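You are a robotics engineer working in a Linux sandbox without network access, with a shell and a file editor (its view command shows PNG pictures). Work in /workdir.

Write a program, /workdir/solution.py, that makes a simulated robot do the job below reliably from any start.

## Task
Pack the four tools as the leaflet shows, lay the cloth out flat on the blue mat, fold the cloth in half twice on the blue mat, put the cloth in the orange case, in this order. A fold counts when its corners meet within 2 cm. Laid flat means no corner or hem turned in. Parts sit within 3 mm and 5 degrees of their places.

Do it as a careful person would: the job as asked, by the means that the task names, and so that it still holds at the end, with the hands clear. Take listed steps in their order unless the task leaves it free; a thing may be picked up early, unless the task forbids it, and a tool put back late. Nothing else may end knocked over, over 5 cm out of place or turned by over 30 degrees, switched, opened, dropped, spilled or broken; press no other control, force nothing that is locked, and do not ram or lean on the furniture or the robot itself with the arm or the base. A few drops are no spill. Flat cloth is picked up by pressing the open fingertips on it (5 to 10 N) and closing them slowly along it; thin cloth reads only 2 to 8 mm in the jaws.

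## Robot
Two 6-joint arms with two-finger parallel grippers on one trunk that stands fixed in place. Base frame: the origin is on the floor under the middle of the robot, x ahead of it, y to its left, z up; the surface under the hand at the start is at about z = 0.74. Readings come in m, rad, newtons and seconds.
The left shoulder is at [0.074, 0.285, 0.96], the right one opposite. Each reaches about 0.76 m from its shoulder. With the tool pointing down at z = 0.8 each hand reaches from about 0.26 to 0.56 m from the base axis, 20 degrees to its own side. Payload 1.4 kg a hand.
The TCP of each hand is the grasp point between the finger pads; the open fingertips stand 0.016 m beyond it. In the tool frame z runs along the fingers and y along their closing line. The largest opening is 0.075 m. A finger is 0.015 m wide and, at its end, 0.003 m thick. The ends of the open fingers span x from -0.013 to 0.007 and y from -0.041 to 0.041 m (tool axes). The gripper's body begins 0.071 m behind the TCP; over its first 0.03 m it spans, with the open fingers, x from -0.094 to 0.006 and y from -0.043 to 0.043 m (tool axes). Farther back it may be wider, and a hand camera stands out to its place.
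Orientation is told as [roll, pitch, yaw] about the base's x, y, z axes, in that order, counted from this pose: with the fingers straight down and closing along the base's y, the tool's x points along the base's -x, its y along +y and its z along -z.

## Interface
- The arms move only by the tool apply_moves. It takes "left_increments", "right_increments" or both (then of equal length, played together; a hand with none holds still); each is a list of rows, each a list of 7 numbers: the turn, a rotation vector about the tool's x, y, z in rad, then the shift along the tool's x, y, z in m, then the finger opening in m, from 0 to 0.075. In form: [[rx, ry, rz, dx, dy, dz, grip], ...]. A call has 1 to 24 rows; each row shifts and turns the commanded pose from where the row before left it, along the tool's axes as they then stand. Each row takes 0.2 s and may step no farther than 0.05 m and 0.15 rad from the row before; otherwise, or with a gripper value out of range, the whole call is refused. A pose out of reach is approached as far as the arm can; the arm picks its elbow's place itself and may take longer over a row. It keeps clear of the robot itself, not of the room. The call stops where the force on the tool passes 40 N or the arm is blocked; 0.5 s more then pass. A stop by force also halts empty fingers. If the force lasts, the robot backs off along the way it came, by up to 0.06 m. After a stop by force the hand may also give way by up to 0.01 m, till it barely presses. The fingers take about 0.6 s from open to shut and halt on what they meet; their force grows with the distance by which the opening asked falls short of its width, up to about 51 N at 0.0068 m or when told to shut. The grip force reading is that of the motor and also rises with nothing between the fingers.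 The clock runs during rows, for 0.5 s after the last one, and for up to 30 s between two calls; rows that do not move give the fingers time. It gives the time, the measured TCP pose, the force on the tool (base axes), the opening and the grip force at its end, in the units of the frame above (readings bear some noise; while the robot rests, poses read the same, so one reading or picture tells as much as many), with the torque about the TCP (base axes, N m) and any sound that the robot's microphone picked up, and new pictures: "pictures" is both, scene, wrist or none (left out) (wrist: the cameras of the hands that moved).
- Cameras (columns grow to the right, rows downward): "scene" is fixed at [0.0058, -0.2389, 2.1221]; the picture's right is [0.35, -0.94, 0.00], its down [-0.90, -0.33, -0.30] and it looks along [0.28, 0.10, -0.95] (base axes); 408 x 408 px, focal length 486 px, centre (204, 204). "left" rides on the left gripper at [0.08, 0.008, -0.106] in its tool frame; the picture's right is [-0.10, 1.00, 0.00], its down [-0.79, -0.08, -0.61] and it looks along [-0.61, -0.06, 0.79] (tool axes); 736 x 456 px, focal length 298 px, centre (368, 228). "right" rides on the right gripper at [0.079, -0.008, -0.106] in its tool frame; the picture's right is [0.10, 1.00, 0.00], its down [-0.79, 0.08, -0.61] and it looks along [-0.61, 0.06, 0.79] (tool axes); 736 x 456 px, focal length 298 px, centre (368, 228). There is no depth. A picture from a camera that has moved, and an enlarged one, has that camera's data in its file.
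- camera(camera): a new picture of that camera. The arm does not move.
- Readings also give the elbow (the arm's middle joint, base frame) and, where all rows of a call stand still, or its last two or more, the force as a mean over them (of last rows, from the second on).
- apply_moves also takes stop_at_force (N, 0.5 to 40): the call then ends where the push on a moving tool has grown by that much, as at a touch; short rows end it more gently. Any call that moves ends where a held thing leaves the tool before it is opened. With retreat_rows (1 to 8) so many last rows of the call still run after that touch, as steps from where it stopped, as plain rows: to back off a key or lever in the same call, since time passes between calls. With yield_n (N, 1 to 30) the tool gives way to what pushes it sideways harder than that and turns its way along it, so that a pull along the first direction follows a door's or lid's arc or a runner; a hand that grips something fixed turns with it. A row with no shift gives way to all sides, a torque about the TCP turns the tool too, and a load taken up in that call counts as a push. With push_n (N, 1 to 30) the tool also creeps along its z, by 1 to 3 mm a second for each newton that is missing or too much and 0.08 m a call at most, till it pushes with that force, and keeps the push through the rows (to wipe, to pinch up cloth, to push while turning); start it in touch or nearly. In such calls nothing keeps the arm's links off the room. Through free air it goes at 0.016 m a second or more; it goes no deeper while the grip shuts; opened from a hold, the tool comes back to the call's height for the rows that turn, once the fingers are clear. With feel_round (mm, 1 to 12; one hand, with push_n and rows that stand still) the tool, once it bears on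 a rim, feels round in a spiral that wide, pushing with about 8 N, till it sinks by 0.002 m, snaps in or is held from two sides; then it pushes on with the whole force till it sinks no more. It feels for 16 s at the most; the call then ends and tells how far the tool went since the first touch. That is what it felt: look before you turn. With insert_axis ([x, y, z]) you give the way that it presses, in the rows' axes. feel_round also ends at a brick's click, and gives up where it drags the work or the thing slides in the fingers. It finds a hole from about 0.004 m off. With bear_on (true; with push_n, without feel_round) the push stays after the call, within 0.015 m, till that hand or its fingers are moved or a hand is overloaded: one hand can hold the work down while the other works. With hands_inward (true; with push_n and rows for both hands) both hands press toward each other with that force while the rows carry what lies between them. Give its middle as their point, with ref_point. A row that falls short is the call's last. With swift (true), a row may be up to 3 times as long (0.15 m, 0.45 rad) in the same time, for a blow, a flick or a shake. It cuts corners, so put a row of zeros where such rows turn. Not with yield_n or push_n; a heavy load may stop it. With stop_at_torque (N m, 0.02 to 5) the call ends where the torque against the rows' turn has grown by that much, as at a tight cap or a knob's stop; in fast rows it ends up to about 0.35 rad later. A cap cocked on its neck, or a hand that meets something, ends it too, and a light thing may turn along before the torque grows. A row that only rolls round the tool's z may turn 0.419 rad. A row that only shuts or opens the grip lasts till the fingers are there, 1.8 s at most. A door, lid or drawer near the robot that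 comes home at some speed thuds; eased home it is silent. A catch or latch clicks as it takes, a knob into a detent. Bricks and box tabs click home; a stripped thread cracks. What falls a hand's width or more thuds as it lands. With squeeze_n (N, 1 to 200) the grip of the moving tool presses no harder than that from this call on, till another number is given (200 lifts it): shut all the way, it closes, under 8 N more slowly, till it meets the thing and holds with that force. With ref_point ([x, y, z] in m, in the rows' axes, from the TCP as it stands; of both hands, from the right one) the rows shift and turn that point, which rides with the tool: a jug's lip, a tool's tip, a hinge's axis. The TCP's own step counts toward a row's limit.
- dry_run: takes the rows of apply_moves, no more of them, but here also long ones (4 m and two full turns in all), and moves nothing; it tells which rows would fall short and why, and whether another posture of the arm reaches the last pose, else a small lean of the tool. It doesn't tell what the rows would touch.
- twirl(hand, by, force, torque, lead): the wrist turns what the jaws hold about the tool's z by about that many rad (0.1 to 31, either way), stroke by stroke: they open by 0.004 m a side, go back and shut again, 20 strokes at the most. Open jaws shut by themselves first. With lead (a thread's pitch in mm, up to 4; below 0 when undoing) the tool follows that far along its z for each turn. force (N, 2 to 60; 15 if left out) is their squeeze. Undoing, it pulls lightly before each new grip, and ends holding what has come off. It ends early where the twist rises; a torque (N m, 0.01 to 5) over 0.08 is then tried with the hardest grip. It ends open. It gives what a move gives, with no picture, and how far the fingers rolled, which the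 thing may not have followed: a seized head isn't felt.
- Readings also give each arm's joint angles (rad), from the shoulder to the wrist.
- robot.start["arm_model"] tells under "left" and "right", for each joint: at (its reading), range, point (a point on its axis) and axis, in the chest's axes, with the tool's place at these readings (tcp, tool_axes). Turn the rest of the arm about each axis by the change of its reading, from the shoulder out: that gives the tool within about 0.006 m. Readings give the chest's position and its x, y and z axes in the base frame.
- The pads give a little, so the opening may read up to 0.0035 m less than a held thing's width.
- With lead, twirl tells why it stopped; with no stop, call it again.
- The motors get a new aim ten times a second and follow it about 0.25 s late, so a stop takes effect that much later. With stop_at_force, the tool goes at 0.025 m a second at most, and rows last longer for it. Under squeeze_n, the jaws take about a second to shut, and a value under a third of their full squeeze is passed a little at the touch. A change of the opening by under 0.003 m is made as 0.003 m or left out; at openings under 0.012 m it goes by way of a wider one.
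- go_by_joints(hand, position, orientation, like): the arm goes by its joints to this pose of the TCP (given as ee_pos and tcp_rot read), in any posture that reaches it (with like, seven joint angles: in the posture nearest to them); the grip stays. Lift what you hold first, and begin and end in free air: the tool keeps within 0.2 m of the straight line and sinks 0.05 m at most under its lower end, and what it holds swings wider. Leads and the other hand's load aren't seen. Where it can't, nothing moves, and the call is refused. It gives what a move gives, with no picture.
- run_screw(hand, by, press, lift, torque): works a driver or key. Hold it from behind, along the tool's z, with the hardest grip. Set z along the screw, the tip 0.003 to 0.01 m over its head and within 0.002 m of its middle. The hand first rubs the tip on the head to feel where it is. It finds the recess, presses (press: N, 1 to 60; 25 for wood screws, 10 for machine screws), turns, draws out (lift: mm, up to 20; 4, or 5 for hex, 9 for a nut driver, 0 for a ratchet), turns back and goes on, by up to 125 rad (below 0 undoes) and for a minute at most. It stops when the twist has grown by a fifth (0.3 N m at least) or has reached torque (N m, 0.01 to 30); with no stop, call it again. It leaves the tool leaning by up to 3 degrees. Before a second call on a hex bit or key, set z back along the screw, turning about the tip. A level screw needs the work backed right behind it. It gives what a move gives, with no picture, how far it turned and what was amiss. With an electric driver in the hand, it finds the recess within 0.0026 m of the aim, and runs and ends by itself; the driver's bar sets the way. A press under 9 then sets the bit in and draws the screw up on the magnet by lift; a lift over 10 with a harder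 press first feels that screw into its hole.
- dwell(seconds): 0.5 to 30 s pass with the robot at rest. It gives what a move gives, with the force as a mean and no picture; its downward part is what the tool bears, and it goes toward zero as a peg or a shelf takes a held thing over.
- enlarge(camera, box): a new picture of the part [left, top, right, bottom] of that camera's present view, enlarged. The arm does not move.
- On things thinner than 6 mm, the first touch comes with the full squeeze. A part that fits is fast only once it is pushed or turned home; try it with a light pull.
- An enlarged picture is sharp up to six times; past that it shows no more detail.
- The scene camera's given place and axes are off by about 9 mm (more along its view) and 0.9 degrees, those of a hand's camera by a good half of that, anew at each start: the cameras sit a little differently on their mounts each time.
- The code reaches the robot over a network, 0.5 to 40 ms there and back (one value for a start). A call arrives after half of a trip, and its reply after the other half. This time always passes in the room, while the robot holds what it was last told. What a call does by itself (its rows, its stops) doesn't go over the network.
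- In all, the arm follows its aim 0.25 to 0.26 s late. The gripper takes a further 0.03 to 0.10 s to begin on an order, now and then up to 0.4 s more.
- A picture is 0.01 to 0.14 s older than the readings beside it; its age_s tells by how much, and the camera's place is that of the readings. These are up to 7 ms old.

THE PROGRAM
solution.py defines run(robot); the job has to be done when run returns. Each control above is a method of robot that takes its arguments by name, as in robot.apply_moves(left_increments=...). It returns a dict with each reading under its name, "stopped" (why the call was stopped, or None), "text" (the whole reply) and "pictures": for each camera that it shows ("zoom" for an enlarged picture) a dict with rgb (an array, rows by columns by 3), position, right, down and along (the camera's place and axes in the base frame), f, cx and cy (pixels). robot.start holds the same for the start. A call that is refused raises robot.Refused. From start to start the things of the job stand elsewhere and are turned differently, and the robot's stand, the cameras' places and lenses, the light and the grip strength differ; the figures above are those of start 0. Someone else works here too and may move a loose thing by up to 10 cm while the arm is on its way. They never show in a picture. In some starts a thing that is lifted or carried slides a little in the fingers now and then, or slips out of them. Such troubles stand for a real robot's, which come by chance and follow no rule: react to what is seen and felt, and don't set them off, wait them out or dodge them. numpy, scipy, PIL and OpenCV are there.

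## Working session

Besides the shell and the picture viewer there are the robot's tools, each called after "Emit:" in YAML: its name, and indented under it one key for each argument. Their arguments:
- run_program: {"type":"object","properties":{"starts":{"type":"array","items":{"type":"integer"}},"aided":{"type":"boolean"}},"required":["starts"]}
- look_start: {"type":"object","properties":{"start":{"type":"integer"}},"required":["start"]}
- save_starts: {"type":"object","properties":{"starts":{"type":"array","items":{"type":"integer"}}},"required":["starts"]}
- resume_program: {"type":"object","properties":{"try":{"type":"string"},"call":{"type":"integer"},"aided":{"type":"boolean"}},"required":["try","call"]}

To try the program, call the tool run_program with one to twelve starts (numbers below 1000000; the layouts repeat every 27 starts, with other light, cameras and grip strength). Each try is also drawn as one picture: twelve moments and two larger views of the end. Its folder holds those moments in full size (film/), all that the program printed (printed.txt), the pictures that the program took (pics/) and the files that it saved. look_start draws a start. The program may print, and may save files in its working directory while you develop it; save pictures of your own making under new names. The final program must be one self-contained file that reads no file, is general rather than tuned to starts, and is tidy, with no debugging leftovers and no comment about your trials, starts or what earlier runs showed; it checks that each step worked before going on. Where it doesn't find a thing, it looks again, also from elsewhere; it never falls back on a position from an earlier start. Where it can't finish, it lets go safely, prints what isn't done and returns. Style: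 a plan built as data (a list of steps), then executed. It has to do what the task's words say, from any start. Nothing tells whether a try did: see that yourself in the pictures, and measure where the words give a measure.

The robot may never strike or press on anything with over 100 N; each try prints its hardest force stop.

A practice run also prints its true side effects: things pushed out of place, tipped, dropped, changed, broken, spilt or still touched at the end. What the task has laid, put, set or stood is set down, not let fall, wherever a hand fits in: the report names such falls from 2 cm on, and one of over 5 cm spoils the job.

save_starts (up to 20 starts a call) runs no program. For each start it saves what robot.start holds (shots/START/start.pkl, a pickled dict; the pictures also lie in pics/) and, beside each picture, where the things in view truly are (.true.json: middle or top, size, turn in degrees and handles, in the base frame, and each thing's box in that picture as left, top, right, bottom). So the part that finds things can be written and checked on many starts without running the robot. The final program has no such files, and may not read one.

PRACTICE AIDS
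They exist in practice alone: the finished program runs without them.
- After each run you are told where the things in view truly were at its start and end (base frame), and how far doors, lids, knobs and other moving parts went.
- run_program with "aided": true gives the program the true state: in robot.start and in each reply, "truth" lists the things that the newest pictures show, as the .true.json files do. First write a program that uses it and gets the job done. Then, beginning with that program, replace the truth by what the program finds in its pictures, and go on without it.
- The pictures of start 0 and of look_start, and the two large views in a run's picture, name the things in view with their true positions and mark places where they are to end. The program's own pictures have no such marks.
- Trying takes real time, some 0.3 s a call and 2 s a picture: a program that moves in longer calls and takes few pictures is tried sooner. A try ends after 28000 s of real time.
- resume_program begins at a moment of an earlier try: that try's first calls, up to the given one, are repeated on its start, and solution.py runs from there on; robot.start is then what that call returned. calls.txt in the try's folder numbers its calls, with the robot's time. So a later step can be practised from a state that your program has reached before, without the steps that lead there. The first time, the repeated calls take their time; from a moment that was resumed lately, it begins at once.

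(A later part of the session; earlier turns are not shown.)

```bash
cd /workdir/dev; wc -l src/*.py; cat src/10_geometry.py src/15_shapes.py src/20_vision.py
```

```text
    79 src/05_dbg.py
   190 src/10_geometry.py
    85 src/15_shapes.py
   237 src/20_vision.py
   129 src/30_arm.py
   326 src/40_rig.py
   173 src/50_things.py
   114 src/52_bench.py
   167 src/55_packing.py
   142 src/60_sheet.py
   443 src/70_cloth.py
   171 src/75_fold.py
  2256 total
"""Pack the service case, spread the cloth, fold it twice and put it in the case."""
import copy
import functools
import itertools
import re

import cv2
import numpy as np
from scipy import interpolate, ndimage, optimize
from scipy.spatial import cKDTree
from scipy.spatial.transform import Rotation

TABLE_Z = 0.740
MAT_Z = 0.742
MAT_HALF = np.array([0.200, 0.205])
OPEN = 0.075
TIP = 0.016
TOE = 0.006
UP = np.array([0.0, 0.0, 1.0])
SIDE = {"left": 1, "right": -1}
OTHER = {"left": "right", "right": "left"}


class Trouble(Exception):
    """A step did not have the wanted result."""


# ---------------------------------------------------------------- geometry

DOWN = np.diag([-1.0, 1.0, -1.0])


def rot(axis, angle):
    """The rotation about the x, y or z axis (0, 1, 2) by an angle, or one for each of many angles."""
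    i, j = (axis + 1) % 3, (axis + 2) % 3
    R = np.zeros(np.shape(angle) + (3, 3))
    R[..., axis, axis] = 1
    R[..., i, i] = R[..., j, j] = np.cos(angle)
    R[..., j, i], R[..., i, j] = np.sin(angle), -np.sin(angle)
    return R


rot_x, rot_y, rot_z = (functools.partial(rot, axis) for axis in range(3))


def exp_rot(v):
    return cv2.Rodrigues(np.array(v, float))[0]


def log_rot(R):
    return Rotation.from_matrix(R).as_rotvec()


def aim(heading=0.0, tilt=0.0, bank=0.0, spin=0.0):
    """Tool axes with the fingers' wide side to a heading, tilted from the vertical toward it and banked to its left."""
    return rot_z(heading) @ rot_y(-np.asarray(tilt)) @ rot_x(bank) @ rot_z(spin) @ DOWN


def attitude(R):
    """The heading, tilt and bank of tool axes."""
    M = R @ DOWN
    return np.array([bearing(M[:, 0]), np.arcsin(np.clip(M[2, 0], -1, 1)), np.arctan2(M[2, 1], M[2, 2])])


def turned(R, v):
    return (R @ np.asarray(v)[..., None])[..., 0]


def parts(v):
    """The components of a vector or of many vectors, one by one."""
    return np.moveaxis(np.asarray(v, float), -1, 0)


def norm(v):
    return np.linalg.norm(v, axis=-1)


def unit(v):
    v = np.asarray(v, float)
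    return v / (norm(v)[..., None] + 1e-12)


def at(xy, z):
    """The point or points xy at the height z."""
    xy = np.asarray(xy, float)[..., :2]
    return np.concatenate([xy, np.broadcast_to(np.asarray(z, float)[..., None], xy.shape[:-1] + (1,))], -1)


def bearing(v):
    return np.arctan2(*parts(v)[1::-1])


def along(angle):
    return np.stack([np.cos(angle), np.sin(angle)], -1)


def left_of(v):
    return np.stack([-v[..., 1], v[..., 0]], -1)


def wrap(angle, period=2 * np.pi):
    return (angle + period / 2) % period - period / 2


def place(pose, points):
    """Points of a thing that stands at pose = (x, y, yaw), in the base frame."""
    points = np.asarray(points, float)
    n = points.shape[-1]
    return points @ rot_z(pose[2])[:n, :n].T + np.array([pose[0], pose[1], 0.0])[:n]


def rectangle(half):
    return np.array([[-1, -1], [1, -1], [1, 1], [-1, 1]]) * np.asarray(half)


def minimise(cost, seeds, spread, rounds=5, count=100):
    """Search at random around the best so far; cost rates many candidates at once. Gives the best one."""
    draw = np.random.default_rng(0).standard_normal
    tried = np.array(seeds, float)
    for shrink in np.geomspace(1, 0.12, rounds):
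        best = tried[np.argsort(cost(tried))[:4]]
        around = best[np.arange(count) % len(best)]
        tried = np.concatenate([best, around + shrink * np.asarray(spread) * draw(around.shape)])
    return tried[np.argmin(cost(tried))]


# -------------------------------------------------------------- kinematics

JOINT_LOW = np.array([-2.583, -1.536, 0.035, -1.536, 0.035, -2.059])
JOINT_HIGH = np.array([3.019, 2.059, 3.054, 1.536, 3.107, 2.059])
UPPER_ARM, FOREARM, WRIST = 0.264, np.array([0.245, 0.0, 0.06]), 0.074
WRIST_TO_TCP = np.array([0.044, 0.0, 0.1663])


def shoulder(hand):
    return np.array([0.06, 0.3 * SIDE[hand], 0.96])


def forward(hand, q):
    """TCP position, tool axes, and a point on and the direction of each joint's axis, of one posture or many."""
    s, q = SIDE[hand], parts(q)
    R = rot_z(-s * q[0])
    points, axes = [np.broadcast_to(shoulder(hand), R.shape[:-1])], [-s * R[..., 2]]
    for link, turn in (([0.02, 0, 0], q[1]), ([0, 0, UPPER_ARM], q[2] - np.pi / 2), (FOREARM, q[3] - np.pi / 2)):
        points.append(points[-1] + R @ link)
        axes.append(R[..., 1])
        R = R @ rot_y(turn)
    points += [points[-1] - WRIST * R[..., 2]] * 2
    axes.append(s * R[..., 0])
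    R = R @ rot_x(s * (q[4] - np.pi / 2))
    axes.append(s * R[..., 2])
    R = R @ rot_z(s * q[5]) @ DOWN
    return points[-1] + R @ WRIST_TO_TCP, R, np.stack(points, -2), np.stack(axes, -2)


def inverse(hand, p, R):
    """Elbow-up joint angles for one tool pose or many; one that is too far gets an overstretched elbow."""
    s = SIDE[hand]
    w = p - R @ WRIST_TO_TCP - shoulder(hand)
    heading = bearing(w)
    M = rot_z(-heading) @ R @ DOWN
    pitch = np.arctan2(M[..., 0, 2], M[..., 2, 2])
    x = norm(w[..., :2]) - 0.02 + WRIST * np.sin(pitch)
    z = w[..., 2] + WRIST * np.cos(pitch)
    fore = norm(FOREARM)
    wanted = (x * x + z * z - UPPER_ARM ** 2 - fore ** 2) / (2 * UPPER_ARM * fore)
    c = np.clip(wanted, -1, 1)
    bend = np.arccos(c)
    lift = np.arctan2(x, z) - np.arctan2(fore * np.sin(bend), UPPER_ARM + fore * c)
    elbow = bend + np.arctan2(FOREARM[2], FOREARM[0]) + c - wanted
    return np.stack([-s * heading, lift, elbow, pitch + np.pi - lift - elbow,
                     np.pi / 2 - s * np.arcsin(np.clip(M[..., 1, 2], -1, 1)),
                     s * np.arctan2(M[..., 1, 0], M[..., 1, 1])], -1)


def joint_room(q):
    """How far a posture is from the nearest joint limit and from the stretched elbow."""
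    return np.minimum(np.minimum(q - JOINT_LOW, JOINT_HIGH - q).min(-1), (q[..., 2] - 0.40) / 2)


def gravity_torque(hand, q):
    p, R, points, axes = forward(hand, q)
    base, upper, elbow, fore, wrist, _ = np.moveaxis(points, -2, 0)
    centres = np.stack([base, (upper + elbow) / 2, (elbow + fore) / 2, wrist, wrist + 0.03 * R[..., 2],
                        p + R @ [-0.035, 0, -0.1]], -2)
    borne = np.triu(np.ones((6, 6))) * -9.81 * np.array([0, 1.2, 1.0, 0.45, 0.4, 0.7])
    lever = borne @ centres - points * borne.sum(1)[:, None]
    return lever[..., 1] * axes[..., 0] - lever[..., 0] * axes[..., 1]


# ------------------------------------------------------------------ shapes

def box(xs, ys, zs):
    return np.array([[x, y, z] for x in xs for y in ys for z in zs], float)


# Cross-sections of a finger: z, least x, greatest x, thickness.
FINGER = ((0.016, -0.007, 0.007, 0.0035), (0.0, -0.013, 0.007, 0.006), (-0.02, -0.030, 0.007, 0.012),
          (-0.036, -0.055, 0.008, 0.019), (-0.048, -0.094, 0.008, 0.024), (-0.064, -0.094, 0.008, 0.028))
HAND_BODY = [box((-0.094, 0.004), (-0.045, 0.045), (-0.058, -0.075)),
             box((-0.090, 0.000), (-0.043, 0.043), (-0.075, -0.098)),
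             box((-0.075, -0.013), (-0.031, 0.031), (-0.098, -0.200))]
HAND_CAMERA = [box((-0.020, 0.080), (-0.012, 0.012), (-0.115, -0.130)),
               box((0.070, 0.104), (-0.022, 0.022), (-0.103, -0.138))]
HAND_BALLS = np.array([[0, 0, 0.004, 0.013], [-0.008, 0, -0.018, 0.018], [-0.02, 0, -0.042, 0.026],
                       [-0.048, 0, -0.05, 0.02], [-0.078, 0.02, -0.056, 0.016], [-0.078, -0.02, -0.056, 0.016],
                       [-0.044, 0, -0.125, 0.034], [-0.044, 0, -0.16, 0.038], [0.087, 0, -0.12, 0.024]]
                      + [[x, 0, -0.122, 0.014] for x in (0, 0.028, 0.056)]
                      + [[x, y, -0.078, 0.024] for x in (-0.076, -0.045, -0.012) for y in (-0.024, 0.024)])
WRIST_BALLS = np.array([[-0.039, 0, 0, 0.046], [0, 0, 0, 0.038], [0, 0, 0.04, 0.035]]
                       + [[x, y, 0.07, 0.024] for x, y in ((0.016, 0), (-0.016, 0), (0, 0.016), (0, -0.016))])
BALL_RADII = np.r_[HAND_BALLS[:, 3], WRIST_BALLS[:, 3], [0.05] * 13]
HAND_CORNERS = np.vstack([box((-0.094, 0.008), (-0.05, 0.05), (-0.05,)), HAND_CAMERA[1]])
PLATFORM = box((-0.155, 0.155), (-0.47, 0.47), (0.79, 0.865))
LATTICE = np.array([np.einsum("i,j,k->ijk", [1 - a, a], [1 - b, b], [1 - c, c]).ravel()
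                    for a, b, c in box(np.linspace(0, 1, 4), (0, 0.5, 1), (0, 0.5, 1))])


def finger_solids(opening):
    solids = []
    for side in (-1, 1):
        rings = [box((low, high), (side * opening / 2, side * (opening / 2 + thick)), (z,))
                 for z, low, high, thick in FINGER]
        solids += [np.stack(pair, 1).reshape(8, 3) for pair in zip(rings, rings[1:])]
    return solids


@functools.lru_cache(maxsize=None)
def hand_points(opening_mm):
    return np.vstack([LATTICE @ solid for solid in finger_solids(opening_mm / 1000) + HAND_BODY + HAND_CAMERA])


def carried(points, p, R):
    """Points given in the tool frame, at one tool pose or at each of many."""
    return points @ R.swapaxes(-1, -2) + p[..., None, :]


def link_balls(p, R, joints, axes):
    """Centres of the balls that cover an arm from its fingertips to its shoulder."""
    _, upper, elbow, fore, wrist, _ = np.moveaxis(joints, -2, 0)
    down, side = (wrist - fore) / WRIST, axes[..., 3, :]
    return np.concatenate([carried(HAND_BALLS[:, :3], p, R),
                           carried(WRIST_BALLS[:, :3], wrist, np.stack([down, side, np.cross(down, side)], -1)),
                           np.linspace(fore, elbow, 8, axis=-2), np.linspace(elbow, upper, 6, axis=-2)[..., 1:, :]], -2)


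def ball_gap(first, second, radii):
    """The least gap between two sets of balls, given the sums of their radii."""
    first, second = first.astype(np.float32), second.astype(np.float32)
    squares = (first ** 2).sum(-1)[..., None] + (second ** 2).sum(-1)[..., None, :] - 2 * first @ second.swapaxes(-1, -2)
    return (np.sqrt(np.abs(squares)) - np.float32(radii)).min((-1, -2))


class Block:
    """An upright obstacle: a box at pose (x, y, yaw), rounded by radius; its -x face may lean back."""

    def __init__(self, pose, half, top, bottom=TABLE_Z, radius=0.0, lean=0.0):
        self.pose, self.half, self.top, self.bottom = np.array(pose, float), np.array(half, float), top, bottom
        self.radius, self.lean = radius, lean

    def distance(self, points):
        local = (points[..., :2] - self.pose[:2]) @ rot_z(self.pose[2])[:2, :2]
        z = points[..., 2]
        beyond = np.abs(local) - self.half
        if self.lean:
            face = (-self.half[0] - local[..., 0]) * np.cos(self.lean) + (z - self.bottom) * np.sin(self.lean)
            beyond[..., 0] = np.maximum(beyond[..., 0], face)
        flat = norm(np.maximum(beyond, 0)) + np.minimum(beyond.max(-1), 0) - self.radius
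        rise = np.maximum(z - self.top, self.bottom - z)
        return np.hypot(np.maximum(flat, 0), np.maximum(rise, 0)) + np.minimum(np.maximum(flat, rise), 0)



BODY = [Block((0, 0, 0), (0.155, 0.47), 0.865, 0.79), Block((0, 0, 0), (0.11, 0.17), 1.05, 0.79)]

# ---------------------------------------------------------------- pictures

class View:
    """A picture with the best known pose of its camera."""

    def __init__(self, picture, gain=None):
        rgb = picture["rgb"].astype(np.float32)
        self.gain = white_balance(rgb) if gain is None else gain
        self.rgb = cv2.GaussianBlur(rgb * self.gain, (0, 0), 0.7)
        self.size = np.array(rgb.shape[1::-1])
        self.f = float(picture["f"])
        self.centre = np.array([picture["cx"], picture["cy"]], float) - 0.5
        self.p = np.array(picture["position"], float)
        self.R = Rotation.from_matrix(np.array([picture[k] for k in ("right", "down", "along")]).T).as_matrix()
        self.blocked, self.masks, self.level = np.zeros(rgb.shape[:2], bool), {}, 0.0

    def behind(self, solids, level=0.0):
        """The same view for a thing that some solids hide, as something does whatever of it lies below a level."""
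        view = copy.copy(self)
        view.blocked, view.level = self.blocked | grown(self.shadow(solids), 2), level
        return view

    def mask(self, colour):
        """Where a colour test holds, without specks and small holes."""
        if colour not in self.masks:
            self.masks[colour] = cv2.medianBlur(colour(self.rgb).astype(np.uint8), 3) > 0
        return self.masks[colour]

    def pixels(self, points):
        x = (np.asarray(points) - self.p) @ self.R
        return self.f * x[..., :2] / np.maximum(x[..., 2:], 1e-3) + self.centre

    def sight(self, pixels):
        """Lines of sight in the camera's axes, with a depth of one."""
        return at((np.asarray(pixels, float) - self.centre) / self.f, 1.0)

    def on_level(self, pixels, z):
        rays = self.sight(pixels) @ self.R.T
        return self.p + rays * ((z - self.p[2]) / np.minimum(rays[..., 2], -1e-3))[..., None]

    def sample(self, image, pixels, outside=0.0):
        where = [pixels[..., 1], pixels[..., 0]]
        if image.ndim == 3:
            return np.stack([self.sample(image[..., k], pixels, outside) for k in range(image.shape[2])], -1)
        return ndimage.map_coordinates(image.view(np.uint8) if image.dtype == bool else image, where,
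                                       output=np.float32, order=1, cval=outside)

    def free(self, pixels):
        return self.sample(self.blocked, pixels, 1.0) < 0.01

    def shadow(self, solids):
        """The mask of the pixels that convex solids cover."""
        mask = np.zeros(self.size[::-1], np.uint8)
        for solid in solids:
            depth = (solid - self.p) @ self.R[:, 2] - 0.005
            front, back = np.flatnonzero(depth > 0), np.flatnonzero(depth <= 0)
            cuts = [solid[i] + (solid[j] - solid[i]) * depth[i] / (depth[i] - depth[j]) for i in front for j in back]
            if len(front):
                corners = np.clip(self.pixels(np.vstack([solid[front]] + cuts)), -3e4, 3e4)
                cv2.fillConvexPoly(mask, cv2.convexHull(np.round(corners).astype(np.int32)), 1)
        return mask > 0

    def shift(self, twist):
        self.p = self.p + twist[:3]
        self.R = exp_rot(twist[3:]) @ self.R


def white_balance(rgb):
    """Channel gains that make the table and the walls a neutral grey."""
    px = rgb[::4, ::4].reshape(-1, 3)
    px = px[(px.min(1) > 60) & (px.max(1) < 245)]
    gain = np.ones(3, np.float32)
    for spread in (0.3, 0.15):
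        scaled = px * gain
        grey = px[np.ptp(scaled, axis=1) < spread * scaled.max(1)]
        if len(grey) > 50:
            gain = 1 / np.median(grey / grey.mean(1, keepdims=True), 0)
    return gain.astype(np.float32)


def contrast(a, b):
    return (a - b) / (a + b + 10)


def is_mat(rgb):
    r, g, b = np.moveaxis(rgb, -1, 0)
    return (contrast(b, r) > 0.22) & (contrast(g, r) > 0.09) & (b > 40)


def is_table(rgb):
    return (rgb.min(-1) > 62) & (np.ptp(rgb, axis=-1) < 0.22 * rgb.max(-1))


def is_cloth(rgb):
    r, g, b = np.moveaxis(rgb, -1, 0)
    return (contrast(g, b) > 0.2) & (g > 0.72 * r) & (g < 1.15 * r)


def is_yellowish(rgb):
    r, g, b = np.moveaxis(rgb, -1, 0)
    return (g > 1.5 * b) & (g > 0.6 * r)


def is_orange(rgb):
    r, g, b = np.moveaxis(rgb, -1, 0)
    return (contrast(r, b) > 0.25) & (g < 0.7 * r) & (g - b > 0.19 * (r - b))


def is_navy(rgb):
    r, g, b = np.moveaxis(rgb, -1, 0)
    return (contrast(b, g) > 0.2) & (contrast(g, r) > 0.08)


def is_red(rgb):
    r, g, b = np.moveaxis(rgb, -1, 0)
    return (contrast(r, g) > 0.3) & (g - b < 0.17 * (r - b))


def is_green(rgb):
    r, g, b = np.moveaxis(rgb, -1, 0)
    return (contrast(g, r) > 0.16) & (contrast(g, b) > 0.1)


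def is_purple(rgb):
    r, g, b = np.moveaxis(rgb, -1, 0)
    return (contrast(b, g) > 0.18) & (contrast(r, g) > 0.04) & (b > r)


def grown(mask, pixels):
    """A mask grown by so many pixels, or shrunk if they are below zero."""
    size = 2 * int(round(abs(pixels))) + 1
    disc = cv2.getStructuringElement(cv2.MORPH_ELLIPSE, (size, size))
    return (cv2.dilate if pixels > 0 else cv2.erode)(mask.astype(np.uint8), disc) > 0


def patches(mask, least):
    """The connected patches of a mask with at least so many pixels, largest first."""
    count, labels, stats, _ = cv2.connectedComponentsWithStats(mask.astype(np.uint8))
    order = sorted(range(1, count), key=lambda i: -stats[i, 4])
    return [labels == i for i in order if stats[i, 4] >= least]


def outline(mask, step=1, holes=False):
    """Boundary pixels of a mask and their outward normals."""
    contours, _ = cv2.findContours(mask.astype(np.uint8), cv2.RETR_LIST if holes else cv2.RETR_EXTERNAL, cv2.CHAIN_APPROX_NONE)
    if not contours:
        return np.zeros((0, 2)), np.zeros((0, 2))
    points = np.vstack([c[::step, 0] for c in contours])
    soft = cv2.GaussianBlur(mask.astype(np.float32), (0, 0), 2.5)
    slope = np.dstack([cv2.Sobel(soft, cv2.CV_32F, 1, 0), cv2.Sobel(soft, cv2.CV_32F, 0, 1)])
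    return points.astype(float), -unit(slope[points[:, 1], points[:, 0]])


def steepest(profiles, offsets):
    """Where along each profile its values fall fastest, and by how much they fall there."""
    fall = profiles[:, :-1] - profiles[:, 1:]
    middles = (offsets[:-1] + offsets[1:]) / 2
    near = np.abs(middles - middles[fall.argmax(1)][:, None]) <= 4 * (offsets[1] - offsets[0])
    weights = np.maximum(fall - 0.3 * fall.max(1, keepdims=True), 0) * near
    return weights @ middles / (weights.sum(1) + 1e-9), (fall * near).sum(1)


def mat_border(view):
    """Pixels where the mat meets the bare table, and their outward normals."""
    mask = sum(patches(is_mat(view.rgb) & ~view.blocked, 600), np.zeros(view.blocked.shape, int))
    points, normals = outline(mask, 3)
    offsets = np.arange(-5, 5.1, 0.5)
    line = points[:, None] + offsets[:, None] * normals[:, None]
    colours = view.sample(view.rgb, line)
    good = is_table(colours[:, -3:].mean(1)) & view.free(line).all(1)
    shift, _ = steepest(colours[..., 2] - colours[..., 0], offsets)
    return (points + shift[:, None] * normals)[good], normals[good]


def border_on_table(view, border):
    points, normals = border
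    spots = view.on_level(points, MAT_Z)[:, :2]
    ahead = view.on_level(points + left_of(normals), MAT_Z)[:, :2]
    return spots, left_of(unit(ahead - spots))


def find_mat(views):
    """The mat's rough pose (x, y, yaw), or None if too little of its border is in view."""
    spots, normals = map(np.vstack, zip(*[border_on_table(v, mat_border(v)) for v in views]))
    near = norm(spots) < 1.0
    spots, normals = spots[near], normals[near]
    if len(spots) < 40:
        return None
    yaw = np.angle(np.exp(4j * np.arctan2(normals[:, 1], normals[:, 0])).sum()) / 4
    middle = []
    for axis, half in zip((along(yaw), left_of(along(yaw))), MAT_HALF):
        facing = normals @ axis
        votes = (spots @ axis - np.sign(facing) * half)[np.abs(facing) > 0.97]
        if len(votes) < 15:
            return None
        support = (np.abs(votes - votes[:, None]) < 0.02).sum(1)
        middle.append(np.median(votes[np.abs(votes - votes[support.argmax()]) < 0.05]))
    return np.r_[place((0, 0, yaw), middle), yaw]


def line_misfit(view, sights, starts, ends):
    """Distances (px) of lines of sight from projected edges, and their slopes by the camera's twist."""
    plane = np.cross(starts - view.p, ends - view.p)
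    scale = view.f / norm((plane @ view.R)[:, :2])
    rays = sights @ view.R.T
    slopes = np.hstack([np.cross(rays, ends - starts), np.cross(rays, plane)])
    return (plane * rays).sum(1) * scale, slopes * scale[:, None]


def register(view, mat, spread):
    """Move a view's camera till the mat's border fits; spread is the covariance of its pose before.

    Returns the information matrix and the gradient that the border gives, or None.
    """
    border = mat_border(view)
    if len(border[0]) < 25:
        return None
    corners = at(place(mat, rectangle(MAT_HALF)), MAT_Z)
    outward = -left_of(unit(np.roll(corners, -1, 0) - corners)[:, :2])
    sights = view.sight(border[0])
    prior, moved, before = np.linalg.inv(spread), np.zeros(6), (view.p, view.R)
    first = 3 * view.f * np.sqrt(np.trace(spread[3:, 3:]))
    for scale in np.r_[np.geomspace(max(first / 2, 2), 1, 8), 1, 1]:
        spots, normals = border_on_table(view, border)
        side = (normals @ outward.T).argmax(1)
        misfit, slopes = line_misfit(view, sights, corners[side], corners[(side + 1) % 4])
        weights = ((normals * outward[side]).sum(1) > 0.9) / (1 + (misfit / scale) ** 2) ** 2 / (1.5 * scale) ** 2
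        information, gradient = slopes.T @ (slopes * weights[:, None]), slopes.T @ (weights * misfit)
        step = -np.linalg.solve(information + prior, gradient + prior @ moved)
        view.shift(step)
        moved += step
    if (np.abs(misfit) < 1).sum() < max(25, 0.4 * len(misfit)) or moved @ prior @ moved > 60:
        view.p, view.R = before
        return None
    return information, gradient + information @ step
```

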